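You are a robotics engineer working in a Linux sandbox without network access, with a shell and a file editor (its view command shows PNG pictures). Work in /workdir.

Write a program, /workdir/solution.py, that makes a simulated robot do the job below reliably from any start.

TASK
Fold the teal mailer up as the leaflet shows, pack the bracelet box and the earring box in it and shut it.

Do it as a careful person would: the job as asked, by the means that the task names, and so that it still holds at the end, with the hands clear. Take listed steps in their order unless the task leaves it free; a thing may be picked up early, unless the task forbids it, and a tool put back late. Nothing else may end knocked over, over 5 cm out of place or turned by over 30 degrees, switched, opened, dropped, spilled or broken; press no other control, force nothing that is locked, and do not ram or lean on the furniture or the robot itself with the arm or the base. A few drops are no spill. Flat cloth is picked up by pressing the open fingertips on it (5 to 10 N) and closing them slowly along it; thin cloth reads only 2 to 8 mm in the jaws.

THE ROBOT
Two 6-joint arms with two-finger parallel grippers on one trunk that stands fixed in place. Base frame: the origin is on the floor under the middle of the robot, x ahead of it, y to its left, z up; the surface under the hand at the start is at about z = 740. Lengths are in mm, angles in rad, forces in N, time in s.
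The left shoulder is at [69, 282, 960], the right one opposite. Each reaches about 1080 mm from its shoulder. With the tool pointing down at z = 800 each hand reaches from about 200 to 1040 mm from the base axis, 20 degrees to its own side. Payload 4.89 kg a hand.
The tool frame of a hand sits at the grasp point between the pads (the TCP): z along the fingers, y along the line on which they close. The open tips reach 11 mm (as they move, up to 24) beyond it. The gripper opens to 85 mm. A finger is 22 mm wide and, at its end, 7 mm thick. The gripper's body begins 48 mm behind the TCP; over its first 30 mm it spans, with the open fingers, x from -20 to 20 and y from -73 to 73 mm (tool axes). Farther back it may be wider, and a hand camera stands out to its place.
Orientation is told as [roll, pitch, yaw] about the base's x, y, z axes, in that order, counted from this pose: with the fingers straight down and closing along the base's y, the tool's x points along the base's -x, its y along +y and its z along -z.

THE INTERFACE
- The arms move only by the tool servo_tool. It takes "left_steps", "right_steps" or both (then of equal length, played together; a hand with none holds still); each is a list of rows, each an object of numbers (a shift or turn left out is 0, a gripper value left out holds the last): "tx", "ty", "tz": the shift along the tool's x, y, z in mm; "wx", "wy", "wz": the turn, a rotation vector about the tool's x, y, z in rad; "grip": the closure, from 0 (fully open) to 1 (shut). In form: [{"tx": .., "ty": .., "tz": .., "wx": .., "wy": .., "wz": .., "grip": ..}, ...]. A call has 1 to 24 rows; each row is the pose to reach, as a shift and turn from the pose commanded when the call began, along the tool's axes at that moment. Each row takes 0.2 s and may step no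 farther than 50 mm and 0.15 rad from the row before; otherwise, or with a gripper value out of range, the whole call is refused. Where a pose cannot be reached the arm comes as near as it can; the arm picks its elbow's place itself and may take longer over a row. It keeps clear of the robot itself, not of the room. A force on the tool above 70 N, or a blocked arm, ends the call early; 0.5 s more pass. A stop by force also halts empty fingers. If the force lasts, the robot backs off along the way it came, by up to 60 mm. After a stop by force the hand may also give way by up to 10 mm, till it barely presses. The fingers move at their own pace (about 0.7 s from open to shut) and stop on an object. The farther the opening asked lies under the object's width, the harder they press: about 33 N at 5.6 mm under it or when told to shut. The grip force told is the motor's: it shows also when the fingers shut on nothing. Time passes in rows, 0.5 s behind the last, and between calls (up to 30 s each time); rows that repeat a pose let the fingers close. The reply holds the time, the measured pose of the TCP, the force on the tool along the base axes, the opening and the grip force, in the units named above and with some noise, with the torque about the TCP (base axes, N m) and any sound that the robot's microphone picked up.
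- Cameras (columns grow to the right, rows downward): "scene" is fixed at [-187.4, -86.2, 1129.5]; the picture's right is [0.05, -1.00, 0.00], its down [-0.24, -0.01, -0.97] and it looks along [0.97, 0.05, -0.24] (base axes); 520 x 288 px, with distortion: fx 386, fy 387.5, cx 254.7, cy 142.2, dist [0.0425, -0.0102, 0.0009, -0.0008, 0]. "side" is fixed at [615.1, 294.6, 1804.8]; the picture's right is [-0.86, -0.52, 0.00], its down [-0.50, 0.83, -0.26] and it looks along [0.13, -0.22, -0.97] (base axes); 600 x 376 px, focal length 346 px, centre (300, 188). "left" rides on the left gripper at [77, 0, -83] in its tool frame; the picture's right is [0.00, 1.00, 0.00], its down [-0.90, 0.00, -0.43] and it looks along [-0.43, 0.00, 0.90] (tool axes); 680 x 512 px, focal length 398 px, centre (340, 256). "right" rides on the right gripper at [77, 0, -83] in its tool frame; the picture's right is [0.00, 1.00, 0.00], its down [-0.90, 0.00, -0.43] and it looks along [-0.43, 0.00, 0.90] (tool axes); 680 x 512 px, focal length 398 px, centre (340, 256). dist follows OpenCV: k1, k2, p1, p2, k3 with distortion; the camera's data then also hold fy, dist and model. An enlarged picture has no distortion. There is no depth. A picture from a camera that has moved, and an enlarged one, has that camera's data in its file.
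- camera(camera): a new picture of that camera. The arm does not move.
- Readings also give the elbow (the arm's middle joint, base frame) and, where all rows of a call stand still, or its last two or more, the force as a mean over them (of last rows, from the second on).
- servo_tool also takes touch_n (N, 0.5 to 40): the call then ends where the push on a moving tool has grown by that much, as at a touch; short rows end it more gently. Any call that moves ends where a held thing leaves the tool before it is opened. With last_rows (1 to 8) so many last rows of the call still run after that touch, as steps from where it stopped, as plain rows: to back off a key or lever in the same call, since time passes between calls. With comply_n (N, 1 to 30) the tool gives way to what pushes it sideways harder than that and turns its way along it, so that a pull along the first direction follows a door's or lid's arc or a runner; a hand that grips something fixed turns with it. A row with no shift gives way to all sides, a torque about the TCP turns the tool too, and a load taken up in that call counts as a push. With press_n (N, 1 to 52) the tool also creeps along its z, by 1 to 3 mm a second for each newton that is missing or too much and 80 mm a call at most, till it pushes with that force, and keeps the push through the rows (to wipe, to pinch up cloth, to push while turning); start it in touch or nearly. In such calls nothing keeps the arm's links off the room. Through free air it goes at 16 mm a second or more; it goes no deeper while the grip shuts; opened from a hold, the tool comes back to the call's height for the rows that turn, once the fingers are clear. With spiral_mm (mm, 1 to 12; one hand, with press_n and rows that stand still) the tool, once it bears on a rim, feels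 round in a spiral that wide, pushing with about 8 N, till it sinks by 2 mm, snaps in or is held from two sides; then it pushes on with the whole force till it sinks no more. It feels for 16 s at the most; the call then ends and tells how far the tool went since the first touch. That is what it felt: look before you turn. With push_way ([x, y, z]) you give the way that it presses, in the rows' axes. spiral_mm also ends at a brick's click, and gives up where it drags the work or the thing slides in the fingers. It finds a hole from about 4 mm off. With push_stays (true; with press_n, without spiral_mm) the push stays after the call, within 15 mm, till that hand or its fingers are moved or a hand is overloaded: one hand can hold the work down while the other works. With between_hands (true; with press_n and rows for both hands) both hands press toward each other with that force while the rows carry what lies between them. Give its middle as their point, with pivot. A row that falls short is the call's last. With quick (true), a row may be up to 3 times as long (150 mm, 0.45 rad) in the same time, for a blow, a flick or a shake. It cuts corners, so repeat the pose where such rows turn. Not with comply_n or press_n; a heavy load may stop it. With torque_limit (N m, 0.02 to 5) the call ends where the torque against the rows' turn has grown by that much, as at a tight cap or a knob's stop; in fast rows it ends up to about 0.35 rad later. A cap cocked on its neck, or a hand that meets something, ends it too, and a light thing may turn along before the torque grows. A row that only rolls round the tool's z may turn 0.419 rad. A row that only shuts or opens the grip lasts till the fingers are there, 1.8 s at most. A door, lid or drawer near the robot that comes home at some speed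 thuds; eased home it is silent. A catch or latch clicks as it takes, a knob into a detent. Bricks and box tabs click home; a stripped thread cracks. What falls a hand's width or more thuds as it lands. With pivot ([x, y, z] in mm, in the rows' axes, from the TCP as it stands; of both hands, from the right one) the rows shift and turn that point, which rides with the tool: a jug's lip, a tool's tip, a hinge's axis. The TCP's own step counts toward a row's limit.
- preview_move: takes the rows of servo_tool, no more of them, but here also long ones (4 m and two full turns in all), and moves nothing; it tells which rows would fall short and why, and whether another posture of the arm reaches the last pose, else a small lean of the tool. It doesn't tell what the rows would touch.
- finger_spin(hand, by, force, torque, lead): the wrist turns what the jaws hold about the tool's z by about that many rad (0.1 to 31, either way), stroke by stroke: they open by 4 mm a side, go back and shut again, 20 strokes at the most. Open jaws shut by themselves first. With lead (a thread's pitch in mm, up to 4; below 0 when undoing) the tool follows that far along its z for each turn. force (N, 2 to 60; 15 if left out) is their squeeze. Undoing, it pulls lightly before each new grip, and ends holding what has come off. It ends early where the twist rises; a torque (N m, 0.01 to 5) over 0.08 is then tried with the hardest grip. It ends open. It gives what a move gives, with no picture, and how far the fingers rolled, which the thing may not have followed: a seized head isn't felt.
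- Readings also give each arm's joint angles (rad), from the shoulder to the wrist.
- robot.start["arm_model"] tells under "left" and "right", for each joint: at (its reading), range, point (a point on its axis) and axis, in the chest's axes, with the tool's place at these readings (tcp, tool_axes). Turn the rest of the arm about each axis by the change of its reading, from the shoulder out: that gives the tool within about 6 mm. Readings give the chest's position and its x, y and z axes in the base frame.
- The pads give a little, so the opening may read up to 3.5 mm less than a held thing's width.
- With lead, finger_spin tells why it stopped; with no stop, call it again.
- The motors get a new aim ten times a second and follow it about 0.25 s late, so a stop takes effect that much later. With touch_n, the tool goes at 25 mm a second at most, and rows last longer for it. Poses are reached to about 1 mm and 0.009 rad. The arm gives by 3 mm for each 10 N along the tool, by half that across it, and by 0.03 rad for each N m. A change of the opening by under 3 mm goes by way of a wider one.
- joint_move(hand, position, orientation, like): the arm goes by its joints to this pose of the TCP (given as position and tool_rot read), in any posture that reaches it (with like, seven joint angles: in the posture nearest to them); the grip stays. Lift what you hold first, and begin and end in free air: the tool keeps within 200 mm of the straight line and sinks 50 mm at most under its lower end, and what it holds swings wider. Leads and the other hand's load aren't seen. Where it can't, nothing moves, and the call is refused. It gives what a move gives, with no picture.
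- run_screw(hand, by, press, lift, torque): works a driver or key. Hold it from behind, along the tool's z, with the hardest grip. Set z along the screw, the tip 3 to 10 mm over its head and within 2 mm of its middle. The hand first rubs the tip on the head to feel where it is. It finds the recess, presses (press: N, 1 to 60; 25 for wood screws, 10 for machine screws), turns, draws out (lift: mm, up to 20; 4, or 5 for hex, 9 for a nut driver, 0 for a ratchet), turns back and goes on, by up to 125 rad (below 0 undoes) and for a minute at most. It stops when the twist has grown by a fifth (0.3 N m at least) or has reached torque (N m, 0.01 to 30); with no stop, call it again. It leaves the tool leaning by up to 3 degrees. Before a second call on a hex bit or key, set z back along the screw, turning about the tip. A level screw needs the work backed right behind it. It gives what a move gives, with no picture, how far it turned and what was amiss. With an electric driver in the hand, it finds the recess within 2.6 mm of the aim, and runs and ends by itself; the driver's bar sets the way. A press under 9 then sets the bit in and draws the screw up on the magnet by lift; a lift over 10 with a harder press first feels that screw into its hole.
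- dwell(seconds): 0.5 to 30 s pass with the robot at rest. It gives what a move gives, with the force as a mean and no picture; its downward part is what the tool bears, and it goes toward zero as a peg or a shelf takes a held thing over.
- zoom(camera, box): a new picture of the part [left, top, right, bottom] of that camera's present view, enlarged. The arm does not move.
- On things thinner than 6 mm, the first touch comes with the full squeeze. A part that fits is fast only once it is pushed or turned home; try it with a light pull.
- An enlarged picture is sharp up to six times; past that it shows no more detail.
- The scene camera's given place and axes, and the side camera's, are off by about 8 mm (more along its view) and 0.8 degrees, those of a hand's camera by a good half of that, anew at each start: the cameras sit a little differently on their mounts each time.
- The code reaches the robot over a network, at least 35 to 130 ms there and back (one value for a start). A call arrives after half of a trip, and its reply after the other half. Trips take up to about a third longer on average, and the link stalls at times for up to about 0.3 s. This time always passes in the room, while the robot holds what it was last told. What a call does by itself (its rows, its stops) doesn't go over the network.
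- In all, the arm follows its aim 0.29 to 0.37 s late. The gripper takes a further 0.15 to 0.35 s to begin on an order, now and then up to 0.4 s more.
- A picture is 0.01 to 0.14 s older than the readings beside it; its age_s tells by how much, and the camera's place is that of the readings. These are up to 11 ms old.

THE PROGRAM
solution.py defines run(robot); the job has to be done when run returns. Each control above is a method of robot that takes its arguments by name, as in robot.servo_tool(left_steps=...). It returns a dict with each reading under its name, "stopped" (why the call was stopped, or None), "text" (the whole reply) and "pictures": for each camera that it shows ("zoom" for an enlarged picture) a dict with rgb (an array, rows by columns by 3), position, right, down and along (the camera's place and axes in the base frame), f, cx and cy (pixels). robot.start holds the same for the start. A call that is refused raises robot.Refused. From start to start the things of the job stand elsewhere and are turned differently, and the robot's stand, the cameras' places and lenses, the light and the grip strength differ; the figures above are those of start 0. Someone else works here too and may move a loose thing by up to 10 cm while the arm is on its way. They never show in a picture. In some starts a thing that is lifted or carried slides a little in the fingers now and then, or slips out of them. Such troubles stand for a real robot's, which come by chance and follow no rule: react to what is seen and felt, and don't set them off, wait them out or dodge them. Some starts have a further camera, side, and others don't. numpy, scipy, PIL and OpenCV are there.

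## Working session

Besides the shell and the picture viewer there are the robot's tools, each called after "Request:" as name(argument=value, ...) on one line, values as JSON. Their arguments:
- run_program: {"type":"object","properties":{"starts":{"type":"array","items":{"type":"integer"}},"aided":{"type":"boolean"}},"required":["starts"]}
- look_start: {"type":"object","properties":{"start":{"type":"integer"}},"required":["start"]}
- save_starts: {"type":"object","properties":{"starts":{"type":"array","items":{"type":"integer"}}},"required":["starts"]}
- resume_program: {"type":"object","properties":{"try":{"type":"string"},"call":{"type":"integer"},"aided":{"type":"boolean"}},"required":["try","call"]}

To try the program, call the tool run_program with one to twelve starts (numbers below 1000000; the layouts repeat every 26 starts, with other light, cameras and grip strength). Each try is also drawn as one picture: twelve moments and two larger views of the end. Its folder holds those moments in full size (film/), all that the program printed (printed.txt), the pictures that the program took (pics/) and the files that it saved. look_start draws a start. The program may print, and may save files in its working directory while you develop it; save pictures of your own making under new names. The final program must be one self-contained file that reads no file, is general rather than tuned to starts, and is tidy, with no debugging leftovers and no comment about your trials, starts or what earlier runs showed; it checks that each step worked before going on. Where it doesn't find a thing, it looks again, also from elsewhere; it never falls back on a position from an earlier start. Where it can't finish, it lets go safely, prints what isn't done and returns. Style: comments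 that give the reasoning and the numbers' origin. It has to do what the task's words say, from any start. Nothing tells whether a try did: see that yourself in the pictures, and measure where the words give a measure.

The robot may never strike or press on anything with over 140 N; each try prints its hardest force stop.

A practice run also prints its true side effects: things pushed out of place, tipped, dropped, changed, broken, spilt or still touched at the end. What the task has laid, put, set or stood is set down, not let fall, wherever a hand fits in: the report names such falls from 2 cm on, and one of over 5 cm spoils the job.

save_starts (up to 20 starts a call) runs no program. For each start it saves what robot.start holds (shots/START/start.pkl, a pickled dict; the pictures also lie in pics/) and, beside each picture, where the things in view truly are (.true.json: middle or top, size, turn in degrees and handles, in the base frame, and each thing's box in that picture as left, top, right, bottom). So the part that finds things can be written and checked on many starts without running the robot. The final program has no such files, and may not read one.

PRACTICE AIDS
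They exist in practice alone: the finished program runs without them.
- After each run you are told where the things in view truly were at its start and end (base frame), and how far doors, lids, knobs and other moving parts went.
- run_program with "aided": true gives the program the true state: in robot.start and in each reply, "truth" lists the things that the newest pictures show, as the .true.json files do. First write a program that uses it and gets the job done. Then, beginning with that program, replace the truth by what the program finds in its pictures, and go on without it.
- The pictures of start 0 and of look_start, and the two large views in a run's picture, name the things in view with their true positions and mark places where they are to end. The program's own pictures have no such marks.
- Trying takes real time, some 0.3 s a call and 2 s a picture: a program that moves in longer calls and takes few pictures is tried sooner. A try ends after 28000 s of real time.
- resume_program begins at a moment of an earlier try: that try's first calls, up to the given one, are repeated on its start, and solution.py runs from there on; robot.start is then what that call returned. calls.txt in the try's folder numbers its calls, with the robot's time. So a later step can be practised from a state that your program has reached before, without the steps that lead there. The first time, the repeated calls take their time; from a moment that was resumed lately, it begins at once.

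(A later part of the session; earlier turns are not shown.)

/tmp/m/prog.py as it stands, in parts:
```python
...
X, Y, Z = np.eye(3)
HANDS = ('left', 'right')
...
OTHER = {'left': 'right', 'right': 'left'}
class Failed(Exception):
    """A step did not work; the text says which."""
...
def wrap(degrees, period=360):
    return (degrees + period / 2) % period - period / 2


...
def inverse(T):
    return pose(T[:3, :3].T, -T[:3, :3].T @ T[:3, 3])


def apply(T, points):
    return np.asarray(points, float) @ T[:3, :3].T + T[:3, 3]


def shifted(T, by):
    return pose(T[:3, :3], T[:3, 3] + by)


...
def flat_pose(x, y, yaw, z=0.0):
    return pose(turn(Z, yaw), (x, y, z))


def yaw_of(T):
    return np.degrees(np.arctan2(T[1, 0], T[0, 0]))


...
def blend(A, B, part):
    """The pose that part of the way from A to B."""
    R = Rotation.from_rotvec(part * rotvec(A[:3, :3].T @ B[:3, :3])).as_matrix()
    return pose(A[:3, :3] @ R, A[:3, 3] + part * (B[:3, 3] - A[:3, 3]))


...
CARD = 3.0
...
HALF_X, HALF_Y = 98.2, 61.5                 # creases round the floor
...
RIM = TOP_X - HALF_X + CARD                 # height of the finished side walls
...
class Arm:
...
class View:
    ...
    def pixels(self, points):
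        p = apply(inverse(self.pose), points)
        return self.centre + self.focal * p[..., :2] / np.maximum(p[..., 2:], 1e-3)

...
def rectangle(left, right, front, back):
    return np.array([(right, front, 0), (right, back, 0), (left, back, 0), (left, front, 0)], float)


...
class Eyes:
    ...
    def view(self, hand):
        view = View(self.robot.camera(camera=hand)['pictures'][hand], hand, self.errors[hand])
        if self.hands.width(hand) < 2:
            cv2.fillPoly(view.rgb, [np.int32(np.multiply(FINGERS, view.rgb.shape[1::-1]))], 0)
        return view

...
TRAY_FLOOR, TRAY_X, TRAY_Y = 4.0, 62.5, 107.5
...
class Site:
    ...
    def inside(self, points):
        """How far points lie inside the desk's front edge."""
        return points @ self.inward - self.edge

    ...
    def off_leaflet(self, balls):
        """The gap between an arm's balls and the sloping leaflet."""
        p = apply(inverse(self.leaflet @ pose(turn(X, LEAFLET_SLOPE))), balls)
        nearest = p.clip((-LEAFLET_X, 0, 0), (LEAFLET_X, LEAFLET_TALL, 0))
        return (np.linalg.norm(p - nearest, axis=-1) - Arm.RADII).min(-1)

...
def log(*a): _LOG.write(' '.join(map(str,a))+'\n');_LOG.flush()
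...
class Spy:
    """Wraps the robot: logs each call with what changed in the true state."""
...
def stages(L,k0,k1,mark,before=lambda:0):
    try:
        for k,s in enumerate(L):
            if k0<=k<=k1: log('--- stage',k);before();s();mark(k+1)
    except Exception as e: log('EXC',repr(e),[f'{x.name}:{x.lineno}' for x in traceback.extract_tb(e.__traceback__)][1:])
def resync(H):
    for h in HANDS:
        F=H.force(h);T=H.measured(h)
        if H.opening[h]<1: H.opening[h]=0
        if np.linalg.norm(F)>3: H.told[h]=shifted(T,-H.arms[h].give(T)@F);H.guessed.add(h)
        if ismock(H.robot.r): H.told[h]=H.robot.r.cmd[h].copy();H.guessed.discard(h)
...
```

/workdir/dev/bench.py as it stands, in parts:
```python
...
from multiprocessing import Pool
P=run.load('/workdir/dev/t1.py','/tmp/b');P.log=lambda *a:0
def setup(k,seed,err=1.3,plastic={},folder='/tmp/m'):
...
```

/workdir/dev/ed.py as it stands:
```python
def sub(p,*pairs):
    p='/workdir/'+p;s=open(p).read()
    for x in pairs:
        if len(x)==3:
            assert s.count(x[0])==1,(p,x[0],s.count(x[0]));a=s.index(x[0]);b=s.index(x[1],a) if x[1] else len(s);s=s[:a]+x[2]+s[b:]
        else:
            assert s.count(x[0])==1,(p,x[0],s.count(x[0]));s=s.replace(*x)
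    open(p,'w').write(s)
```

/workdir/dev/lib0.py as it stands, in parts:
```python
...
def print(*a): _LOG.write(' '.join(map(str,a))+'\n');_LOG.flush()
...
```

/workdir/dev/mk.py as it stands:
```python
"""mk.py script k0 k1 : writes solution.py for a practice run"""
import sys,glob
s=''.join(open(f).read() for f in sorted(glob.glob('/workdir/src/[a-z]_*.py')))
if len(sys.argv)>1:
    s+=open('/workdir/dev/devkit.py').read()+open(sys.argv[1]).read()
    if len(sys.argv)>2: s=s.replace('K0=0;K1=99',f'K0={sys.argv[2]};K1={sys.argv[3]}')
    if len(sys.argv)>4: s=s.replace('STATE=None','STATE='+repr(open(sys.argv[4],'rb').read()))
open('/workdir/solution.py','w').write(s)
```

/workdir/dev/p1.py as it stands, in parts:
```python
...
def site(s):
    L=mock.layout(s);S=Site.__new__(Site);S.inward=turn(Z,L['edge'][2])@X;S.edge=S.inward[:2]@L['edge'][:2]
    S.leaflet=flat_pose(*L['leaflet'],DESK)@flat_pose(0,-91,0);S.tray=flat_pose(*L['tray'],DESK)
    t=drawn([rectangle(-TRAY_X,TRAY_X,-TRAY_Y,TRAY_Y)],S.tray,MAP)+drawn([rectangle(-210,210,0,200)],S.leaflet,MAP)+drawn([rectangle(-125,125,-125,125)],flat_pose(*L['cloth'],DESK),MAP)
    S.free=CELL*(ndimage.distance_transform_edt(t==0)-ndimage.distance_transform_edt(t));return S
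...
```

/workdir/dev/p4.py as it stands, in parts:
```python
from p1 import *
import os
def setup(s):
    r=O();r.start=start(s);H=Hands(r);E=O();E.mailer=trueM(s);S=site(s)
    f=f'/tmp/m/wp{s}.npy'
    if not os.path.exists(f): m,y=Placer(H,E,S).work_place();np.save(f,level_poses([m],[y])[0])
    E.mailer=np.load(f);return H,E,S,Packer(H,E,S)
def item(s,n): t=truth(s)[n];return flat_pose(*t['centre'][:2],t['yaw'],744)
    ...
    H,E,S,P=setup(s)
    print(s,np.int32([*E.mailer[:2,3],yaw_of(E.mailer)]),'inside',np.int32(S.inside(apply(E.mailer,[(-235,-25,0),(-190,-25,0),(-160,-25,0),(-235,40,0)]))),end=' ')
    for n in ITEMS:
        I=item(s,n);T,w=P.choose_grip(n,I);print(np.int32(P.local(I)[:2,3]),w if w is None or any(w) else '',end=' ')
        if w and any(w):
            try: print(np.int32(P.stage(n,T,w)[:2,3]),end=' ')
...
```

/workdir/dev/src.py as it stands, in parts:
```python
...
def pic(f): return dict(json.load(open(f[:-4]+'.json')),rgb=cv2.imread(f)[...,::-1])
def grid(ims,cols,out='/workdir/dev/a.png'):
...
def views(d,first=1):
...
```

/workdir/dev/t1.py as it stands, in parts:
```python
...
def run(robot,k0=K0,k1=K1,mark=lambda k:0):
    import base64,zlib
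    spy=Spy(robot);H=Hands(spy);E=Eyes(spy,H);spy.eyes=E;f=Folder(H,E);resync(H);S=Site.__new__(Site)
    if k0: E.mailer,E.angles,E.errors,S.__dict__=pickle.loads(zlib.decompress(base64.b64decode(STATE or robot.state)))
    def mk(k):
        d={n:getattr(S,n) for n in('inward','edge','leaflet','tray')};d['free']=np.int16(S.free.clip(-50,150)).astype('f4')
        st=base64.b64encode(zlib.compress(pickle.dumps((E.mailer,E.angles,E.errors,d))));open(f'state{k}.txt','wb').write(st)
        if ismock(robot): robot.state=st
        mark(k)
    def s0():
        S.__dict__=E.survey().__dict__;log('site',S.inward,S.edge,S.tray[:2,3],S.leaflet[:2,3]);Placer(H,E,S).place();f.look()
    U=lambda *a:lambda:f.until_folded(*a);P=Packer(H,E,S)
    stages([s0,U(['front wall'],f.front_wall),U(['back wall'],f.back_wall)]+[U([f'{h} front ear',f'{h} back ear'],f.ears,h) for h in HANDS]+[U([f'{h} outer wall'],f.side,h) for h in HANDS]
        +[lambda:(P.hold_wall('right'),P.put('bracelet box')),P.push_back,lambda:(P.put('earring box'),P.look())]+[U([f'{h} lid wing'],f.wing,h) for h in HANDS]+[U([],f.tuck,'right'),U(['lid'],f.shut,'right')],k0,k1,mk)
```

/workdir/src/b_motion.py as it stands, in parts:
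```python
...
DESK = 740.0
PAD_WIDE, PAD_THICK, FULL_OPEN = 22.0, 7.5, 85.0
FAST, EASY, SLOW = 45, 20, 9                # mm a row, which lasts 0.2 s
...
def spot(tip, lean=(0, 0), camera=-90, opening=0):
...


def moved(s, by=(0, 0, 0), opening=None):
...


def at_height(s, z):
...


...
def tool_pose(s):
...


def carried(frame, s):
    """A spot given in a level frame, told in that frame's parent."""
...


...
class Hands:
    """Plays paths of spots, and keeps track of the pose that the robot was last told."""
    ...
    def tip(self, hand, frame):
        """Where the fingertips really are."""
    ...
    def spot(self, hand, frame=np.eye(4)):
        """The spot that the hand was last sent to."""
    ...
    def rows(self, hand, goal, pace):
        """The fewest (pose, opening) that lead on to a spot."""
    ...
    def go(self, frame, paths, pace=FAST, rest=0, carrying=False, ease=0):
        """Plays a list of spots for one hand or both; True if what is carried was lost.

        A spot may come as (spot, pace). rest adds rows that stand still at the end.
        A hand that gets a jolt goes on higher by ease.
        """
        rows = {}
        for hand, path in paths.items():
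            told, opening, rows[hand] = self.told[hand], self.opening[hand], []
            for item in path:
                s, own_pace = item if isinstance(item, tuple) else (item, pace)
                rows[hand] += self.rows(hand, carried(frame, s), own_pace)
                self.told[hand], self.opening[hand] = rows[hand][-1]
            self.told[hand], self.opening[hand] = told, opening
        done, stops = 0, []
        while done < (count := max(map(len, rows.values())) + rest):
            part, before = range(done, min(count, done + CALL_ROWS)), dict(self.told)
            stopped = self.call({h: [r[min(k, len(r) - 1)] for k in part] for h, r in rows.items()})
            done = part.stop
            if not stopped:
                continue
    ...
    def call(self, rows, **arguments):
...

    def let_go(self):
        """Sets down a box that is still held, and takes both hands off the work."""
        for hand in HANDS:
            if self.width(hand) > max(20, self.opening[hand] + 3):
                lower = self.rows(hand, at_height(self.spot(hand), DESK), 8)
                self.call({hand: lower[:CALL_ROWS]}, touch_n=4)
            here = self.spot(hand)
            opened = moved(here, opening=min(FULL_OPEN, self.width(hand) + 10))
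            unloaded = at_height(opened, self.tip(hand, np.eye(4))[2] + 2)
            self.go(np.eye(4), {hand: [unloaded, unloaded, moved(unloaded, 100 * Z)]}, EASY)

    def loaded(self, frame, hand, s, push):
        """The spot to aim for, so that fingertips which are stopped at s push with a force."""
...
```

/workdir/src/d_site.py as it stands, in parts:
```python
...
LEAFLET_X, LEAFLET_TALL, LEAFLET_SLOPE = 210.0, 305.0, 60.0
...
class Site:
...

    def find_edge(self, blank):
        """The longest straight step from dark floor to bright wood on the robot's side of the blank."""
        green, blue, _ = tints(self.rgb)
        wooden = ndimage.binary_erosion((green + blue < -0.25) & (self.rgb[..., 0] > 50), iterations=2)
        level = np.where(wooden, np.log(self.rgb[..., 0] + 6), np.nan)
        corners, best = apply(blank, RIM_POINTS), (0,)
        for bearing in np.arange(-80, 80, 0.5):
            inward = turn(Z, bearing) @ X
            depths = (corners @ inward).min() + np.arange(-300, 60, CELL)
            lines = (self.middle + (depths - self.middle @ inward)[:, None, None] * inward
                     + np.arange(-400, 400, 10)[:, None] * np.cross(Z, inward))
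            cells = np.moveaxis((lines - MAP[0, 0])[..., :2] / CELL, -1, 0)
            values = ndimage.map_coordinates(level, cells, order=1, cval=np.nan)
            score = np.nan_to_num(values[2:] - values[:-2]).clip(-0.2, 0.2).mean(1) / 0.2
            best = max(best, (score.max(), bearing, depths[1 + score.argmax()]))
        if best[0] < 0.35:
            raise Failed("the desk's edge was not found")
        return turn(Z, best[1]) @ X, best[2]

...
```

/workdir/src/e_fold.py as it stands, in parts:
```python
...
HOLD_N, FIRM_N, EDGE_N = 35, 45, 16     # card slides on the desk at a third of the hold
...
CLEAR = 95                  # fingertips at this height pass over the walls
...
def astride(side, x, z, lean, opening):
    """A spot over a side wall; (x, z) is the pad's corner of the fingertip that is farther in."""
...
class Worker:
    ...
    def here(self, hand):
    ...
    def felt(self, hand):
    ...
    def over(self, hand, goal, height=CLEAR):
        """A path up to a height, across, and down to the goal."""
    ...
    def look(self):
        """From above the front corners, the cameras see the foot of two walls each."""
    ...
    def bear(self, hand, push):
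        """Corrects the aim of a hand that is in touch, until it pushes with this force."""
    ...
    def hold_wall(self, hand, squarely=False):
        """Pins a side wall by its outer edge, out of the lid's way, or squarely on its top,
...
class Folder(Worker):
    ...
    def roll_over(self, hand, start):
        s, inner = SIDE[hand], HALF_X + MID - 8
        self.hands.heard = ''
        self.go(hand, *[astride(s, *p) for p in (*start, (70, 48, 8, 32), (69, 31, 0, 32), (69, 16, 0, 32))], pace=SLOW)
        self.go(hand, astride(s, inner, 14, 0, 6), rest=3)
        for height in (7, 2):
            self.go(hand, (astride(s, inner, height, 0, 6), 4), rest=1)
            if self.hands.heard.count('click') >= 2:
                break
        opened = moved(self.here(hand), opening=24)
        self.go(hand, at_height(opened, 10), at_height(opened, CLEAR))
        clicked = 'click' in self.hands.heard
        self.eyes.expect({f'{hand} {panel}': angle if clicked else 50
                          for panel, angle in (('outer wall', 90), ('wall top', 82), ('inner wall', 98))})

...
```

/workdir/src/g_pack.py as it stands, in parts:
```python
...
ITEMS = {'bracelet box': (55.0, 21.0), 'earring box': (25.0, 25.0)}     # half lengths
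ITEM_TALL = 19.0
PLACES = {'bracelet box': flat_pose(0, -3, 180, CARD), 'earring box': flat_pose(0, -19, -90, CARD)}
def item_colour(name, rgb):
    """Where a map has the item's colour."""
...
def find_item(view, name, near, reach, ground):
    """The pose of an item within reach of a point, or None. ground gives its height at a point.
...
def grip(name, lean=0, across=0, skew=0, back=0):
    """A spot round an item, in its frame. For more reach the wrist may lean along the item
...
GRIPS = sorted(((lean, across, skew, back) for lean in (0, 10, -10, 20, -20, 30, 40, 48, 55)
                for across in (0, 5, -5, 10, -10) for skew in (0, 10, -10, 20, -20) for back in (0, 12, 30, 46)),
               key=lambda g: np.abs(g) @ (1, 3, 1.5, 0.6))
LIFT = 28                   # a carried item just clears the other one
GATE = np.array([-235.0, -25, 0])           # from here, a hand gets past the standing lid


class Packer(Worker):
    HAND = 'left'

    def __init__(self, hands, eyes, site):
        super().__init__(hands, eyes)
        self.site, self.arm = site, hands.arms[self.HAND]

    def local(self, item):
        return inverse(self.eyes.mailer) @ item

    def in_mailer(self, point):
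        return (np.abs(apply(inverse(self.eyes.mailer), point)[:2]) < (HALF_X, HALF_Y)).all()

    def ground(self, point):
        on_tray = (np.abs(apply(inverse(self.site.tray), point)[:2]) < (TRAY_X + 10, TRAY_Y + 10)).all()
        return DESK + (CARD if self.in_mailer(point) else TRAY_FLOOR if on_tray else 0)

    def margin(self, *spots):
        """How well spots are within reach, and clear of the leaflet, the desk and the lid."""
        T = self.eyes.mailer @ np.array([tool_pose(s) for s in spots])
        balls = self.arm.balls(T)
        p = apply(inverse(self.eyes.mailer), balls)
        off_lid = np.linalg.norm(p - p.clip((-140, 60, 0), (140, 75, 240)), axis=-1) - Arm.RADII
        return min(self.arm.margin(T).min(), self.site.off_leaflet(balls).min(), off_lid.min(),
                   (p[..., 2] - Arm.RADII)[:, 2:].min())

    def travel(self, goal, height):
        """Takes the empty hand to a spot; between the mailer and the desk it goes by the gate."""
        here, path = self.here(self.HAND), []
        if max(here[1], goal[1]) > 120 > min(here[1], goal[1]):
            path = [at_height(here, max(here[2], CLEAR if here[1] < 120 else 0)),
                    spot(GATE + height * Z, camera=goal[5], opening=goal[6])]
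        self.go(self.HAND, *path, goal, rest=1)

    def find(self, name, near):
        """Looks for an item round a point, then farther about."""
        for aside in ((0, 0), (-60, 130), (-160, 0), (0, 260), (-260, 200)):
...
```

```bash
cd /workdir; cat > dev/t5.py <<'E'

MOCK=dict(start=11);K0=0;K1=99;STATE=None
def run(robot,k0=K0,k1=K1,mark=lambda k:0):
    import base64,zlib
    spy=Spy(robot);H=Hands(spy);E=Eyes(spy,H);spy.eyes=E;f=Folder(H,E);resync(H);S=Site.__new__(Site)
    E.mailer,E.angles,E.errors,S.__dict__=pickle.loads(zlib.decompress(base64.b64decode(STATE or robot.state)))
    P=Packer(H,E,S);L='left'
    def at(n): return apply(inverse(E.mailer),spy.true[n]['centre'])
    def pics():
        for s in (spot((-70,-40,170),camera=-150,opening=85),spot((-150,-60,170),camera=-160,opening=85),spot((-130,-60,170),camera=-90,opening=85)):
            P.go(L,*P.over(L,s),rest=1);E.view(L)
    def drag(n,top,by,force=6,opening=0,twist=0):
        p=at(n);s=spot((*p[:2],p[2]+top+10),camera=-90,opening=opening)
        P.go(L,*P.over(L,s),rest=1)
        H.call({L:H.rows(L,carried(E.mailer,moved(s,-25*Z)),5)},touch_n=3)
        log('touch',H.tip(L,E.mailer),P.felt(L))
        for _ in range(2): P.go(L,P.loaded(L,P.here(L),(-force-0*Z[2]+P.felt(L)[2])*Z),rest=1)
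        g=moved(P.here(L),by);g[5]+=twist
        P.go(L,(g,SLOW),rest=1);P.go(L,at_height(P.here(L),CLEAR));E.view(L);log('moved',n,at(n)-p)
    def a():
        P.bear('right',-35*Z);pics()
        drag('earring box',25,(-45,20,0),4);pics()
        drag('earring box',9.5,(-30,30,0));drag('earring box',9.5,(0,-10,0),10,22,30)
        drag('bracelet box',9.5,(-20,-20,0));drag('bracelet box',9.5,(20,0,0),10,40,12)
    stages([a],0,0,lambda k:0)
E
python dev/mk.py dev/t5.py 0 0 runs/029_start11/state9.txt
```

```text
(no output)
```

Request:
resume_program(try="029_start11", call=190, aided=true)

```text
start 11: the program ran to its end; ended at 469 s after 49 calls; force stops 0; side effects: mailer right roll is still touched; picture: runs/030_start11/film.png
truly, at the start (base frame, mm): teal mailer middle [645.0, -206.0, 741.0], turned -88.0 degrees; bracelet box middle [1041.0, -106.0, 753.0], turned -57.0 degrees; teal mailer inside top [649.0, -205.0, 743.0], turned -88.0 degrees; earring box middle [981.0, -14.0, 753.0], turned -147.0 degrees; teal mailer left inner wall middle [639.0, -7.0, 741.0], turned to 0.0 degrees (shut 90.0, open 0.0); teal mailer left wall top middle [640.0, -41.0, 741.0], turned to 0.0 degrees (shut 90.0, open 0.0); teal mailer right front ear middle [557.0, -331.0, 741.0], turned to -0.0 degrees (shut 90.0, open 0.0); teal mailer left front ear middle [550.0, -86.0, 741.0], turned to -0.0 degrees (shut 90.0, open 0.0); teal mailer left outer wall middle [641.0, -76.0, 741.0], turned to 0.0 degrees (shut 90.0, open 0.0); teal mailer right outer wall middle [649.0, -335.0, 741.0], turned to 0.0 degrees (shut 90.0, open 0.0); teal mailer right wall top middle [650.0, -370.0, 741.0], turned to 0.0 degrees (shut 90.0, open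 0.0); teal mailer right inner wall middle [652.0, -405.0, 741.0], turned to 0.0 degrees (shut 90.0, open 0.0); teal mailer front wall middle [553.0, -208.0, 741.0], turned to 0.0 degrees (shut 90.0, open 0.0); teal mailer left back ear middle [733.0, -80.0, 741.0], turned to 0.0 degrees (shut 90.0, open 0.0); teal mailer right back ear middle [741.0, -325.0, 741.0], turned to 0.0 degrees (shut 90.0, open 0.0); teal mailer back wall middle [738.0, -203.0, 741.0], turned to -0.0 degrees (shut 90.0, open 0.0)
truly, at the end (base frame, mm): teal mailer middle [626.0, -197.0, 741.0], turned -89.0 degrees; bracelet box middle [646.0, -187.0, 752.0], turned -88.0 degrees; teal mailer inside top [630.0, -197.0, 743.0], turned -89.0 degrees; earring box middle [626.0, -1.0, 749.0], turned -161.0 degrees; teal mailer right wall top middle [628.0, -293.0, 805.0], turned to 82.1 degrees (shut 90.0, open 0.0); teal mailer right outer wall middle [628.0, -296.0, 773.0], turned to 89.6 degrees (shut 90.0, open 0.0); teal mailer lid middle [701.0, -196.0, 863.0], turned to -12.1 degrees (shut 90.0, open 0.0); teal mailer right inner wall middle [628.0, -289.0, 774.0], turned to 97.2 degrees (shut 90.0, open 0.0); teal mailer right front ear middle [593.0, -293.0, 773.0], turned to 89.5 degrees (shut 90.0, open 0.0); teal mailer right back ear middle [662.0, -292.0, 772.0], turned to 89.5 degrees (shut 90.0, open 0.0); teal mailer back wall middle [688.0, -196.0, 773.0], turned to 90.0 degrees (shut 90.0, open 0.0); teal mailer right lid wing middle [703.0, -307.0, 864.0], turned to 0.1 degrees (shut 90.0, open 0.0); teal mailer left wall top middle [625.0, -102.0, 805.0], turned to 80.7 degrees (shut 90.0, open 0.0); teal mailer front wall middle [563.0, -198.0, 773.0], turned to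 87.1 degrees (shut 90.0, open 0.0); teal mailer tuck flap middle [720.0, -196.0, 949.0], turned to -2.1 degrees (shut 90.0, open 0.0); teal mailer left inner wall middle [625.0, -106.0, 775.0], turned to 98.5 degrees (shut 90.0, open 0.0)
truly, parts that move: teal mailer left inner wall turns from 90 (shut) to 0 (open) degrees: 0 at the start, 0 to 108.9 on the way, 98.5 at the end; teal mailer left wall top turns from 90 (shut) to 0 (open) degrees: 0 at the start, 0 to 98.1 on the way, 80.7 at the end; teal mailer right front ear turns from 90 (shut) to 0 (open) degrees: -0 at the start, -40.6 to 158.4 on the way, 89.5 at the end; teal mailer left front ear turns from 90 (shut) to 0 (open) degrees: -0 at the start, -40.6 to 158.2 on the way, 89.5 at the end; teal mailer left outer wall turns from 90 (shut) to 0 (open) degrees: 0 at the start, -0.2 to 90 on the way, 89.6 at the end; teal mailer right outer wall turns from 90 (shut) to 0 (open) degrees: 0 at the start, -0.1 to 90.4 on the way, 89.6 at the end; teal mailer right wall top turns from 90 (shut) to 0 (open) degrees: 0 at the start, -0.3 to 98.2 on the way, 82.1 at the end; teal mailer right inner wall turns from 90 (shut) to 0 (open) degrees: 0 at the start, 0 to 108.9 on the way, 97.2 at the end
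```

```bash
cd /workdir; cut -c1-150 runs/030_start11/log.txt | sed -E 's/ r[0-9]+N//; s/ [0-9.]+s\/[0-9]+//'; cd dev; python -c "
from src import *
F=sorted(glob.glob('/workdir/runs/030_start11/pics/*left.png'));print(len(F))
grid([cv2.resize(pic(f)['rgb'],None,fx=.65,fy=.65,interpolation=cv2.INTER_AREA) for f in F[-11:-8]],3)"
```

```text
--- stage 0
[1] bear R(101.1,-15.4,63.4)F(0,-0,28) | 
[2] bear R(100.9,-15.4,63.4)F(1,-0,33) | 
[3] pics L(-67.9,-41.6,170.9)w84.9 | tuck=-2 
[5] pics L(-148.2,-62.9,170.2)w84.9 | 
[7] pics L(-129.0,-62.0,171.3)w84.9 | 
[9] drag L(-121.5,-24.1,60.5) | Lo=90 LBe=90 
[10] drag L(-120.9,-23.8,49.8) |  stopped in row 5 (left hand): the force on the tool changed by as much as was asked; the commanded pose n
touch [-123.2  -22.    49.8] [ 0.5 -0.3  1.3]
[11] drag L(-120.1,-24.4,49.6)F(-1,-0,5) | 
[12] drag L(-120.1,-24.3,49.6)F(-0,-0,5) | 
[13] drag L(-166.4,-4.3,47.5) | earr(609,-48,766,-178,55) 
[14] drag L(-167.1,-3.7,93.8) | earr(609,-29,749,-178,0) 
moved earring box [-46.6  13.3 -16. ]
[16] pics L(-68.5,-42.2,169.3)w85.1 | 
[18] pics L(-149.1,-61.8,168.2)w85.1 | 
[20] pics L(-127.3,-62.2,168.9)w85.1 | 
[22] drag L(-169.8,-11.9,28.8)F(1,-0,0) | 
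[23] drag L(-168.5,-12.1,18.8) |  stopped in row 5 (left hand): the force on the tool changed by as much as was asked; the commanded pose n
touch [-170.8   -9.8   18.8] [0.7 1.1 0. ]
[24] drag L(-168.5,-12.1,18.7)F(-3,0,7) | 
[25] drag L(-168.5,-12.1,18.7)F(-3,1,6) | 
[26] drag L(-198.4,16.1,18.3)F(2,-2,6) | earr(635,-1,749,-179,0) 
[27] drag L(-201.0,16.2,94.9)F(-1,0,1) | 
moved earring box [-28.2  26.8   0. ]
[29] drag L(-197.0,14.1,29.3)w21.9 | 
[30] drag L(-197.8,13.7,18.7)w21.9 |  stopped in row 4 (left hand): the force on the tool changed by as much as was asked; the commanded po
touch [-199.7   16.4   18.7] [ 1.3 -0.1  1.2]
[31] drag L(-197.4,13.7,18.5)w21.9F(-2,-1,8) | 
[32] drag L(-197.1,13.5,18.6)w22.6F(-3,-0,11) | 
[33] drag L(-197.1,5.1,18.6)w22.0F(-2,2,9) | earr(627,-1,749,-161,0) 
[34] drag L(-196.6,3.6,93.3)w22.0 | 
moved earring box [ 0.7 -9.   0. ]
[36] drag L(2.0,31.0,33.0) | lid=-17 
[37] drag L(1.6,29.8,22.2)F(0,0,2) | teal(627,-196,742,-90,0) brac(658,-196,753,-89,0) lid=-18  stopped in row 5 (left hand): the force on 
touch [-0.6 33.3 22.2] [0.2 0.2 2. ]
[38] drag L(1.2,29.2,21.8)F(2,-1,6) | 
[39] drag L(1.1,29.2,21.8)F(2,-1,5) | 
[40] drag L(-15.4,9.6,21.8)F(2,0,5) | teal(625,-193,741,-90,0) brac(646,-183,752,-89,0) 
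[41] drag L(-16.9,11.3,96.5) | lid=-12 
moved bracelet box [-13.3  -9.6   0. ]
[43] drag L(-9.7,19.0,32.3)w39.8 | 
[44] drag L(-9.0,19.6,21.7)w39.8 |  stopped in row 5 (left hand): the force on the tool changed by as much as was asked; the commanded pos
touch [-14.6  21.5  21.7] [-0.4 -0.6  1.2]
[45] drag L(-8.9,19.6,21.5)w39.8F(-0,0,9) | 
[46] drag L(-9.2,19.6,21.5)w40.5F(-0,-2,11) | 
[47] drag L(5.4,20.1,21.6)w41.1F(-4,-0,11) | teal(626,-197,741,-89,0) brac(647,-187,752,-88,0) 
[48] drag L(7.9,17.8,94.2)w40.0 | 
moved bracelet box [ 4.  -0.1  0. ]
11
```

View /workdir/dev/a.png

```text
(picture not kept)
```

```bash
cd /workdir/dev
python - <<'E'
from ed import sub
sub('src/b_motion.py',
("""        A spot may come as (spot, pace). rest adds rows that stand still at the end.
""","""        A spot may come as (spot, pace); a bare number is an opening that the hand waits for.
        rest adds rows that stand still at the end.
"""),
("""                rows[hand] += self.rows(hand, carried(frame, s), own_pace)
""","""                rows[hand] += self.rows(hand, carried(frame, s), own_pace) if np.ndim(s) else [(self.told[hand], s)]
"""))
sub('src/e_fold.py',
("        self.go(hand, *[astride(s, *p) for p in (*start,","        clicked =",
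"""        self.go(hand, *[astride(s, *p) for p in (*start, (70, 48, 8, 32), (69, 31, 0, 32), (69, 16, 0, 32))],
                astride(s, inner - 13, 16, 0, 32), pace=SLOW)
        self.go(hand, 6, rest=2)
        before = self.hands.tip(hand, self.eyes.mailer)[2]
        for force in (12, 20, 28, 36, 44, 50, 50):
            self.go(hand, (self.loaded(hand, self.here(hand), self.felt(hand) - force * Z), 4), rest=1)
            if self.hands.heard.count('click') >= 2 or self.hands.tip(hand, self.eyes.mailer)[2] < before - 7:
                break
        here = self.loaded(hand, self.here(hand), self.felt(hand))
        self.go(hand, here, 24, at_height(moved(here, opening=24), CLEAR))
"""))
sub('src/g_pack.py',
("LIFT = 28 ",None,'''LIFT = 28                   # a carried item just clears the other one
GATE = np.array([-235.0, -25, 0])           # from here, an empty hand gets past the standing lid
PEEK = spot((-70, -40, 170), camera=-150, opening=FULL_OPEN)    # the camera sees the whole floor


def corners(name, item):
    a, b = ITEMS[name]
    return apply(item, rectangle(-a, a, -b, b))


def way_in(name):
    """An item's (pose, pace) from the desk into the mailer. The desk's edge may be near, so the
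    way hugs the lid, and it stays low for as long as it can: what slips out stays on the desk."""
    place = PLACES[name]
    swivel = wrap(yaw_of(place) - 180)
    return [(flat_pose(x, y, 180 + part * swivel, z), 30) for x, y, z, part in (
        (-205, 100, LIFT, 0), (-188, 25, LIFT, 0.4), (-170, -5, RIM + 6, 0.6), (-150, -10, RIM + 12, 0.7),
        (-20, -10, RIM + 12, 1))] + [(shifted(place, RIM * Z), EASY), (shifted(place, 22 * Z), 14)]


def is_packed(name, item):
    """Whether an item, told in the mailer's frame, is out of the way of what comes next: the
    wings come down 79 mm from the middle, and the tuck and the pushing fingers at the front."""
    x, y, _ = corners(name, item).T
    return np.abs(x).max() < 77 and y.max() < HALF_Y and y.min() > (-53 if name == 'earring box' else -30)


class Packer(Worker):
    HAND = 'left'

    def __init__(self, hands, eyes, site):
        super().__init__(hands, eyes)
        self.site, self.arm = site, hands.arms[self.HAND]

    def local(self, item):
        return inverse(self.eyes.mailer) @ item

    def off_mailer(self, points):
        """How far points lie outside the mailer's walls."""
        return (np.abs(apply(inverse(self.eyes.mailer), points)[..., :2]) - (HALF_X, HALF_Y)).max(-1)

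    def ground(self, point):
        on_tray = (np.abs(apply(inverse(self.site.tray), point)[:2]) < (TRAY_X + 10, TRAY_Y + 10)).all()
        return DESK + (CARD if self.off_mailer(point) < 0 else TRAY_FLOOR if on_tray else 0)

    def margin(self, *spots):
        """How well spots are within reach, and clear of the leaflet, the desk and the lid."""
        T = self.eyes.mailer @ np.array([tool_pose(s) for s in spots])
        balls = self.arm.balls(T)
        p = apply(inverse(self.eyes.mailer), balls)
        off_lid = np.linalg.norm(p - p.clip((-140, 60, 0), (140, 75, 240)), axis=-1) - Arm.RADII
        return min(self.arm.margin(T).min(), self.site.off_leaflet(balls).min(), off_lid.min(),
                   (p[..., 2] - Arm.RADII)[:, 2:].min())

    def travel(self, goal, height):
        """Takes the empty hand to a spot; between the mailer and the desk it goes by the gate."""
        here, path = self.here(self.HAND), []
        if max(here[1], goal[1]) > 30 > min(here[1], goal[1]) and max(here[0], goal[0]) > GATE[0]:
            path = [spot((min(s[0], GATE[0]), s[1], height), s[3:5], s[5], goal[6]) for s in (here, goal)]
        self.go(self.HAND, *[s for s in path if self.margin(s) > 0], goal, rest=1)

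    def look_at(self, point):
        """A picture of a place on the desk, or None if the hand cannot get over it."""
        if self.off_mailer(point) < 40:
            self.travel(PEEK, 170)
            self.eyes.look([self.HAND])
            return self.eyes.views[0]
        out = (point - self.arm.base) * (1, 1, 0)
        lean = np.clip((np.linalg.norm(out) - 850) / 8, 0, 30)      # upright, the arm reaches 900
        ray = flat_pose(*point[:2], np.degrees(np.arctan2(out[1], out[0])), DESK)
        post = carried(self.local(ray), spot((-30 - 4.5 * lean, 0, 170), (-lean, 0), 180, FULL_OPEN))
        if post[1] < 200:
            post[0] = min(post[0], GATE[0] + 15)
        if self.margin(post) < 0:
            return None
        self.travel(post, 170)
        return self.eyes.view(self.HAND)

    def find(self, name, near):
        """Looks for an item that lies flat round a point, then all the way from the tray to the mailer."""
        tray, (mailer, gate) = self.site.tray[:3, 3], apply(self.eyes.mailer, [0 * X, (-180, 20, 0)])
        others = [mailer, gate, (gate + tray) / 2, tray, tray + (-60, 130, 0)]
        for point in [near] + sorted(others, key=lambda p: np.linalg.norm(p - near)):
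            view = self.look_at(point)
            item = view and find_item(view, name, point, 200, self.ground)
            if item is not None and self.site.off_leaflet(item[None, :3, 3]) > -Arm.RADII.max() + 10:
                return item
        return None

    def choose_grip(self, name, item, ways=GRIPS):
        """The plainest grip that the arm can take: the item's pose turned to suit it, and the grip."""
        a, b = ITEMS[name]
        turns = [item @ flat_pose(0, 0, yaw) for yaw in range(0, 360, 90 if a == b else 180)]
        turns.sort(key=lambda T: abs(wrap(yaw_of(self.local(T)) - 200)))
        off = self.off_mailer(item[:3, 3])
        for needed in (15, 5):
            for way in ways if off > 100 else ways[:1]:
                for turned in turns if way[3] < a - 8 else ():
                    s = grip(name, *way)
                    # At the height of the walls, the fingers stand out 22 mm beyond their opening.
                    knuckles = self.off_mailer(apply(turned, np.outer((-1, 1), Y) * (s[6] / 2 + 22)))
                    s = carried(self.local(turned), s)
                    if ((knuckles.max() < 5 if off < 0 else knuckles.min() > 25)
                            and self.margin(s, moved(s, LIFT * Z)) > needed):
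                        return turned, way
        return None, None

    def pick(self, name, item):
        """Grips an item. The result is its pose and the grip, or None if that did not work."""
        hand = self.HAND
        for _ in range(3):
            item, way = self.choose_grip(name, item)
            if way is None:
                return None
            s = carried(self.local(item), grip(name, *way))
            above = moved(s, 35 * Z - 40 * tool_pose(s)[:3, 2])
            self.travel(above, 130)
            seen = find_item(self.eyes.view(hand), name, item[:3, 3], 110, self.ground)
            if seen is None:
                return None
            period = 90 if name == 'earring box' else 180
            off = inverse(item) @ seen
            item = item @ flat_pose(*off[:2, 3], wrap(yaw_of(off), period), off[2, 3])
            if np.linalg.norm(off[:2, 3]) < 8 and abs(wrap(yaw_of(off), period)) < 8:
                break
        s = carried(self.local(item), grip(name, *way))
        self.go(hand, moved(s, 22 * Z), (s, 6), rest=1)
        width = 2 * ITEMS[name][1]
        if np.linalg.norm(self.felt(hand)) < 12:
            # The tips reach farther as they close, so the hand is set for the item's width.
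            self.go(hand, moved(s, opening=width - 7), rest=3)
            if abs(self.hands.width(hand) - width) < 5:
                return item @ flat_pose(-way[3], 0, way[2]) @ flat_pose(way[3], 0, 0), way
        self.go(hand, s[6], above)
        return None

    def stage(self, name, item, way):
        """The nearest free place on the desk where an item can be gripped from straight above."""
        places = np.mgrid[-400:401:25, -400:401:25, :1].reshape(3, -1).T + (*item[:2, 3], DESK)
        room = np.minimum(self.site.room(places), self.site.inside(places))
        places = places[(room > ITEMS[name][0] + 30)
                        & (apply(inverse(self.eyes.mailer), places)[:, 0] < GATE[0] + 20)]
        for place in sorted(places, key=lambda p: np.linalg.norm(p - item[:3, 3])):
            for swivel in (0, 25, -25):
                T = flat_pose(*place[:2], yaw_of(item) + swivel, DESK)
                held = [carried(self.local(blend(item, T, k)), grip(name, *way[:2], 0, way[3])) for k in (0.5, 1)]
                if self.margin(*held) > 15 and self.choose_grip(name, shifted(T, 20 * X), GRIPS[:1])[1]:
                    return self.local(T)
        raise Failed(f'there is no free place to change the grip on the {name}')

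    def bring(self, name, item, way):
        """Takes a held item into the mailer, or nearer if the hand leans. The hand stops where
        the item slips out. The result is where the hand has opened."""
        hand, start = self.HAND, self.local(item)
        if any(way[:2]):
            goal = self.stage(name, item, way)
            path = [(shifted(goal, (LIFT + TRAY_FLOOR) * Z), 25)]
        else:
            goal = PLACES[name]
            path = [(shifted(goal, LIFT * Z), SLOW)] if self.off_mailer(item[:3, 3]) < 0 else way_in(name)
        held = carried(inverse(start), self.here(hand))
        path = [(shifted(start, LIFT * Z), SLOW), *path, (shifted(goal, -0.5 * Z), 6)]
        self.go(hand, *[(carried(T, held), pace) for T, pace in path], carrying=True, rest=1)
        opened = moved(self.here(hand), opening=held[6] + 16)
        self.go(hand, opened[6], (at_height(opened, max(opened[2], CLEAR)), EASY))
        return apply(self.eyes.mailer, opened[:3])

    def find_lump(self, name):
        """Where the item's colour is, however it lies, in or beside the mailer: the middle of
        the space that shows this colour from the most sides."""
        space = np.moveaxis(np.mgrid[-270:100:5, -120:140:5, 5:80:5], 0, -1).reshape(-1, 15, 3)
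        votes = 0
        for x, y, camera in ((-10, -40, -100), (-50, -20, -170), (-110, -50, -100), (-160, -10, -170)):
            self.travel(spot((x, y, 170), camera=camera, opening=FULL_OPEN), 170)
            view = self.eyes.view(self.HAND)
            coloured = ndimage.binary_opening(item_colour(name, view.rgb), iterations=3)
            votes += view.at(view.pixels(apply(self.eyes.mailer, space)), np.float32(coloured))
        for needed in (3.5, 2.5, 1.5):
            if (votes > needed).sum() > 200:            # half of the smaller item's volume
                return np.median(space[votes > needed], axis=0)
        raise Failed(f'the {name} was not found where a hand can grip it')

    def nudge(self, name, crosswise):
        """An item that has fallen may stand on edge, lean on a wall or lie too close to it.
        A fingertip on its top draws it into the open, where it comes to lie flat."""
        hand, lump = self.HAND, self.find_lump(name) * (1, 1, 0)
        if lump[0] < -HALF_X:
            end = lump + (-45, 45, 0) if crosswise else lump + (-50, 15, 0)
        elif abs(lump[0]) > 25:
            end = np.array([-20 * np.sign(lump[0]), -10, 0])
        else:
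            end = lump + (-35 * np.sign(lump[1] + 0.1) * Y if crosswise else 40 * X)
        self.go(hand, spot(lump + CLEAR * Z), rest=1)
        self.hands.feel_down(hand)
        here = self.here(hand)
        if here[2] > ITEM_TALL - 4:
            pressing = self.loaded(hand, here, -6 * Z)
            self.go(hand, pressing, moved(pressing, end - lump), pace=SLOW)
        self.go(hand, at_height(self.here(hand), CLEAR))
        return apply(self.eyes.mailer, end)

    def put(self, name, near):
        """Brings an item to its place in the mailer, wherever it lies or falls on the way."""
        for attempt in range(14):
            self.bear(OTHER[self.HAND], -FIRM_N * Z)
            item = self.find(name, near)
            if item is not None and is_packed(name, self.local(item)):
                return self.local(item)
            picked = item is not None and self.pick(name, item)
            if picked:
                near = self.bring(name, *picked)
            elif item is None or self.off_mailer(item[:3, 3]) < 100:
                near = self.nudge(name, attempt % 2)
        raise Failed(f'the {name} could not be put in the mailer')

    def push_back(self, x):
        """The open gripper is too wide to set the bracelet box down by the wall, so it is slid there."""
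        def behind(y, z):
            return spot((x, y, z), opening=56)

        self.go(self.HAND, *self.over(self.HAND, behind(-44, 30)), (behind(-44, 9), SLOW), (behind(2, 9), 6), rest=1)
        self.go(self.HAND, (behind(-10, 9), SLOW), behind(-10, CLEAR))

    def stow_bracelet(self):
        item = self.put('bracelet box', self.site.tray[:3, 3])
        for _ in range(3):
            self.push_back(item[0, 3])
            item = self.put('bracelet box', apply(self.eyes.mailer, (item[0, 3], 34, 0)))
            if corners('bracelet box', item)[:, 1].min() > 8:
                return
        raise Failed('the bracelet box would not slide to the back')

    def pack(self):
        self.hold_wall(OTHER[self.HAND])
        self.stow_bracelet()
        self.put('earring box', self.site.tray[:3, 3])
        self.look()
'''))
sub('src/b_motion.py',
("    def let_go(self):","            here = self.spot(hand)\n",'''    def feel_down(self, hand):
        """Lowers a hand until it touches something."""
        self.call({hand: self.rows(hand, at_height(self.spot(hand), DESK), EASY)}, touch_n=3)

    def let_go(self):
        """Sets down a box that is still held, and takes both hands off the work."""
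        for hand in HANDS:
            if self.width(hand) > max(20, self.opening[hand] + 3):
                self.feel_down(hand)
'''))
sub('dev/t1.py',("P.put('bracelet box')),P.push_back,lambda:(P.put('earring box'),","P.stow_bracelet()),lambda:0,lambda:(P.put('earring box',S.tray[:3,3]),"))
sub('dev/p4.py',("if w and any(w):","if w and any(w[:2]):"),("'inside',np.int32(S.inside(apply(E.mailer,[(-235,-25,0),(-190,-25,0),(-160,-25,0),(-235,40,0)])))","'in',np.int32(S.inside(apply(E.mailer,(-170,-5,0))))"))
E
time python p4.py
```

```text
0 [595 -53 -99] in 59 [-391  195]  [-297  251]  
1 [ 602 -110  -91] in 39 [-219  403] (30, 0, 0, 0) [-237  177] [-306  335] (0, 0, 0, 12) 
2 [420 247 -98] in 133 [-403   59]  [-396  -50]  
3 [463 193 -98] in 130 [-525   -8]  [-427   39]  
4 [437 232 -98] in 153 [-486   40]  [-414  123]  
5 [ 516 -181  -88] in 21 [-159  462] (40, 10, -20, 12) [-263  340] [-75 392] (20, 0, 0, 0) [-227  346] 
6 [ 627 -222  -90] in 30 [-285  357] (30, 0, 0, 12) [-260  207] [-390  323] (10, 0, 0, 0) [-290  223] 
7 [ 614 -170  -86] in 25 [-232  450] (30, 0, 0, 30) [-389  334] [-234  340] (10, 0, 0, 0) [-240  241] 
8 [ 596 -105  -91] in 30 [-270  302]  [-374  338]  
9 [ 614 -206  -90] in 47 [-298  310] (10, 0, 0, 0) [-248  160] [-338  412] (40, 0, 0, 0) [-438  312] 
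10 [ 605 -113  -93] in 41 [-295  340] (0, 10, 0, 0) [-285  165] [-402  366] (10, 0, 0, 0) [-395  241] 
11 [ 621 -195  -90] in 56 [-89 419] (55, 0, 20, 46) [-264  244] [-181  359] (30, 0, 0, 12) [-256  259] 
12 [ 618 -161  -91] in 30 [-342  373] (30, 0, 0, 0) [-287  224] [-245  426] (55, 0, 10, 12) [-240  251] 
13 [ 551 -288  -90] in 65 [-316  416] (20, 0, 0, 12) [-466  366] [-306  307]  
14 [595 -65 -99] in 61 [-211  301] (10, 0, 0, 0) [-231  120] [-315  265]  
15 [500 140 -96] in 165 [-455  -23]  [-526   61]  
16 [ 534 -140  -90] in 4 [-252  234]  [-162  297]  
17 [586 -42 -96] in 37 [-237  404] (30, 0, -20, 12) [-322  268] [-146  342] (10, 0, 0, 12) [-237  256] 
18 [590 -44 -99] in 43 [-196  365] (30, 0, 0, 0) [-237  155] [-289  305] (0, 0, 0, 12) 
19 [ 535 -209  -90] in 29 [-55 434] (40, 0, 0, 30) [-255  309] [-135  359] (20, 0, 0, 0) [-235  309] 
20 [ 604 -104  -96] in 36 [-206  425] (48, 0, 10, 30) [-233  221] [-299  366] (20, 0, 0, 12) [-365  284] 
21 [562 -86 -91] in 30 [-367  322]  [-267  369] (0, 0, 0, 12) 
22 [443 200 -99] in 212 [-400  -26]  [-500   20]  
23 [ 625  -73 -104] in 52 [-262  261] (-10, 0, 0, 0) [-273  103] [-259  371] (40, 0, -10, 0) [-397  206] 
24 [ 537 -194  -90] in 42 [-172  336] (-10, 0, 0, 0) [-322  361] [-131  438] (40, 0, -20, 0) [-306  363] 
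25 [586 -63 -93] in 37 [-368  367] (0, 5, 0, 0) [-335  219] [-260  382] (-20, 0, 0, 0) [-253  257] 
real	0m9.772s
user	0m8.873s
sys	0m0.340s
```

```bash
cd /workdir/dev; grep -n "touch_n\|left the tool\|def " mock.py | sed -n 18,45p | cut -c1-170; python - <<'E'
from ed import sub
sub('src/g_pack.py',
("self.site.off_leaflet(item[None, :3, 3]) > -Arm.RADII.max() + 10","not self.site.behind_leaflet(item[:3, 3])"),
("            path = [spot((min(s[0], GATE[0]), s[1], height), s[3:5], s[5], goal[6]) for s in (here, goal)]\n",
"""            path = [spot((min(s[0], GATE[0]), s[1] if s[1] > 30 else GATE[1], height), s[3:5], s[5], goal[6])
                    for s in (here, goal)]
"""))
sub('src/d_site.py',("    def find_edge(self","""    def behind_leaflet(self, point):
        x, y, _ = apply(inverse(self.leaflet), point)
        return abs(x) < LEAFLET_X and y > 0

    def find_edge(self"""))
E
cat > t6.py <<'E'

MOCK=dict(start=int(os.environ.get('S',11)));K0=0;K1=99;STATE=None
DROPS=eval(os.environ.get('D','{"bracelet box":[-118,-88,-60],"earring box":[-108,-92,-70]}'))
def run(robot,k0=K0,k1=K1,mark=lambda k:0):
    import base64,zlib
    spy=Spy(robot);H=Hands(spy);E=Eyes(spy,H);spy.eyes=E;f=Folder(H,E);resync(H);S=Site.__new__(Site)
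    E.mailer,E.angles,E.errors,S.__dict__=pickle.loads(zlib.decompress(base64.b64decode(STATE or robot.state)))
    P=Packer(H,E,S);L='left';real=P.bring
    def bring(name,item,way):
        if any(way[:2]) or not DROPS[name]: return real(name,item,way)
        x=DROPS[name].pop(0);start=P.local(item);held=carried(inverse(start),P.here(L));w=way_in(name)
        path=[(shifted(start,LIFT*Z),SLOW)]+(w[:4] if P.off_mailer(item[:3,3])>0 else [(shifted(start,75*Z),20)])+[(blend(w[3][0],w[4][0],(x+150)/130),30)]
        P.go(L,*[(carried(T,held),p) for T,p in path],held[6]+20,rest=3);log('=== DROP',x);P.go(L,at_height(P.here(L),CLEAR))
        return E.mailer[:3,3]
    P.bring=bring
    stages([P.pack],0,0,lambda k:0)
E
cd ..; S=11 python dev/run.py dev/t6.py 7 9 | grep -v "travel.*| *$" | cut -c1-150 | sed -E 's/ [0-9.]+s / /' | tail -70
```

```text
135:    def tick(s):
169:    def angles(s): return dict(zip(s.names,np.degrees(s.d.qpos[s.qi])))
170:    def truth(s):
175:    def reply(s,stopped=None,text=''):
189:    def creep(s,h,way,n):
191:    def idle(s,t):
194:    def stays(s):
198:    def dwell(s,seconds): s._n+=1;s.idle(seconds);return s.reply()
199:    def servo_tool(s,left_steps=None,right_steps=None,touch_n=None,press_n=None,push_way=(0,0,1),push_stays=False,quick=False):
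218:                if touch_n and i<n: dur=max(dur,np.linalg.norm(P[h][j][:3,3]-P[h][i][:3,3])/25)
233:                    if touch_n and h in rows:
235:                        if v@v>1e-6 and -(F-F0[h])@unit(v)>touch_n: stopped=f'row {i} ({h} hand): touch'
243:    def scene(s,frame=None,arms=True):
259:    def picture(s,c,box=None):
268:    def camera(s,camera): s._n+=1;s.idle(.1);return dict(pictures={camera:s.picture(camera)},text='',stopped=None,truth=s.truth())
269:    def zoom(s,camera,box): s._n+=1;s.idle(.1);return dict(pictures={'zoom':s.picture(camera,box)},text='',stopped=None,truth=s.truth())
270:    def strip(s,times,out='/workdir/dev/a.png',views=((250,-520,380),),at=(0,10,60),f=560,cols=4,W=400,H=300,arms=False):
[315] nudge L(-167.8,37.4,94.9) | 
   item brac None
   item brac None
   item brac None
   look 0.72 moved 0.5 err(2.2,-0.8,0.2) RBe=85/89 lid=5/1
   item brac None
   item brac None
   item brac None
[336] nudge L(-122.3,-6.6,94.2) | 
[337] feel_down L(-123.1,-6.3,74.1) | 
[338] nudge L(-172.9,8.0,71.3) | 
[339] nudge L(-172.4,7.8,95.4) | 
   item brac None
   item brac None
   look 0.72 moved 0.4 err(2.6,-0.8,0.3) RBe=85/89 lid=5/1
   item brac None
   item brac None
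   item brac None
   item brac None
[360] nudge L(-121.6,-6.7,94.6) | 
[361] feel_down L(-122.4,-6.5,75.1) | 
[362] nudge L(-167.9,37.4,72.3) | 
[363] nudge L(-167.5,37.2,95.3) | 
   item brac None
   item brac None
   item brac None
   look 0.72 moved 0.4 err(2.7,-0.6,0.4) RBe=85/89 lid=5/1
   item brac None
   item brac None
   item brac None
[384] nudge L(-121.6,-6.7,94.5) | 
[385] feel_down L(-122.3,-6.4,75.2)F(-1,-0,2) | 
[386] nudge L(-172.2,7.8,72.2) | 
[387] nudge L(-171.8,7.6,95.0) | 
   item brac None
   item brac None
   look 0.72 moved 0.4 err(2.5,-0.7,0.3) RBe=85/89
   item brac None
   item brac None
   item brac None
   item brac None
[408] nudge L(-122.3,-6.7,94.2) | 
[409] feel_down L(-123.1,-6.4,74.0)F(-1,-1,2) | 
[410] nudge L(-168.3,37.7,70.9) | brac(617,-76,790,-89,55) 
[411] nudge L(-167.9,37.5,94.9) | 
   item brac None
   item brac None
   item brac None
   look 0.72 moved 0.4 err(2.2,-0.8,0.2) RBe=85/89 lid=5/1
   item brac None
   item brac None
   item brac None
[432] nudge L(-122.3,-6.6,94.2) | 
[433] feel_down L(-123.0,-6.3,74.2) | 
[434] nudge L(-172.9,8.1,71.3) | 
[435] nudge L(-172.4,7.8,95.3) | 
   item brac None
   item brac None
   look 0.75 moved 0.4 err(2.4,-0.8,0.3) RBe=85/89
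   item brac None
   item brac None
   item brac None
   item brac None
[456] nudge L(-121.9,-6.8,94.5) | 
[457] feel_down L(-122.6,-6.5,74.7)F(-1,-0,2) | 
[458] nudge L(-167.9,37.8,71.7) | 
[459] nudge L(-167.5,37.6,94.9) | 
EXC Failed('the bracelet box could not be put in the mailer') ['pack:1652', 'stow_bracelet:1642', 'put:1631']

207s real, sim 259..678s, peak 51N
```

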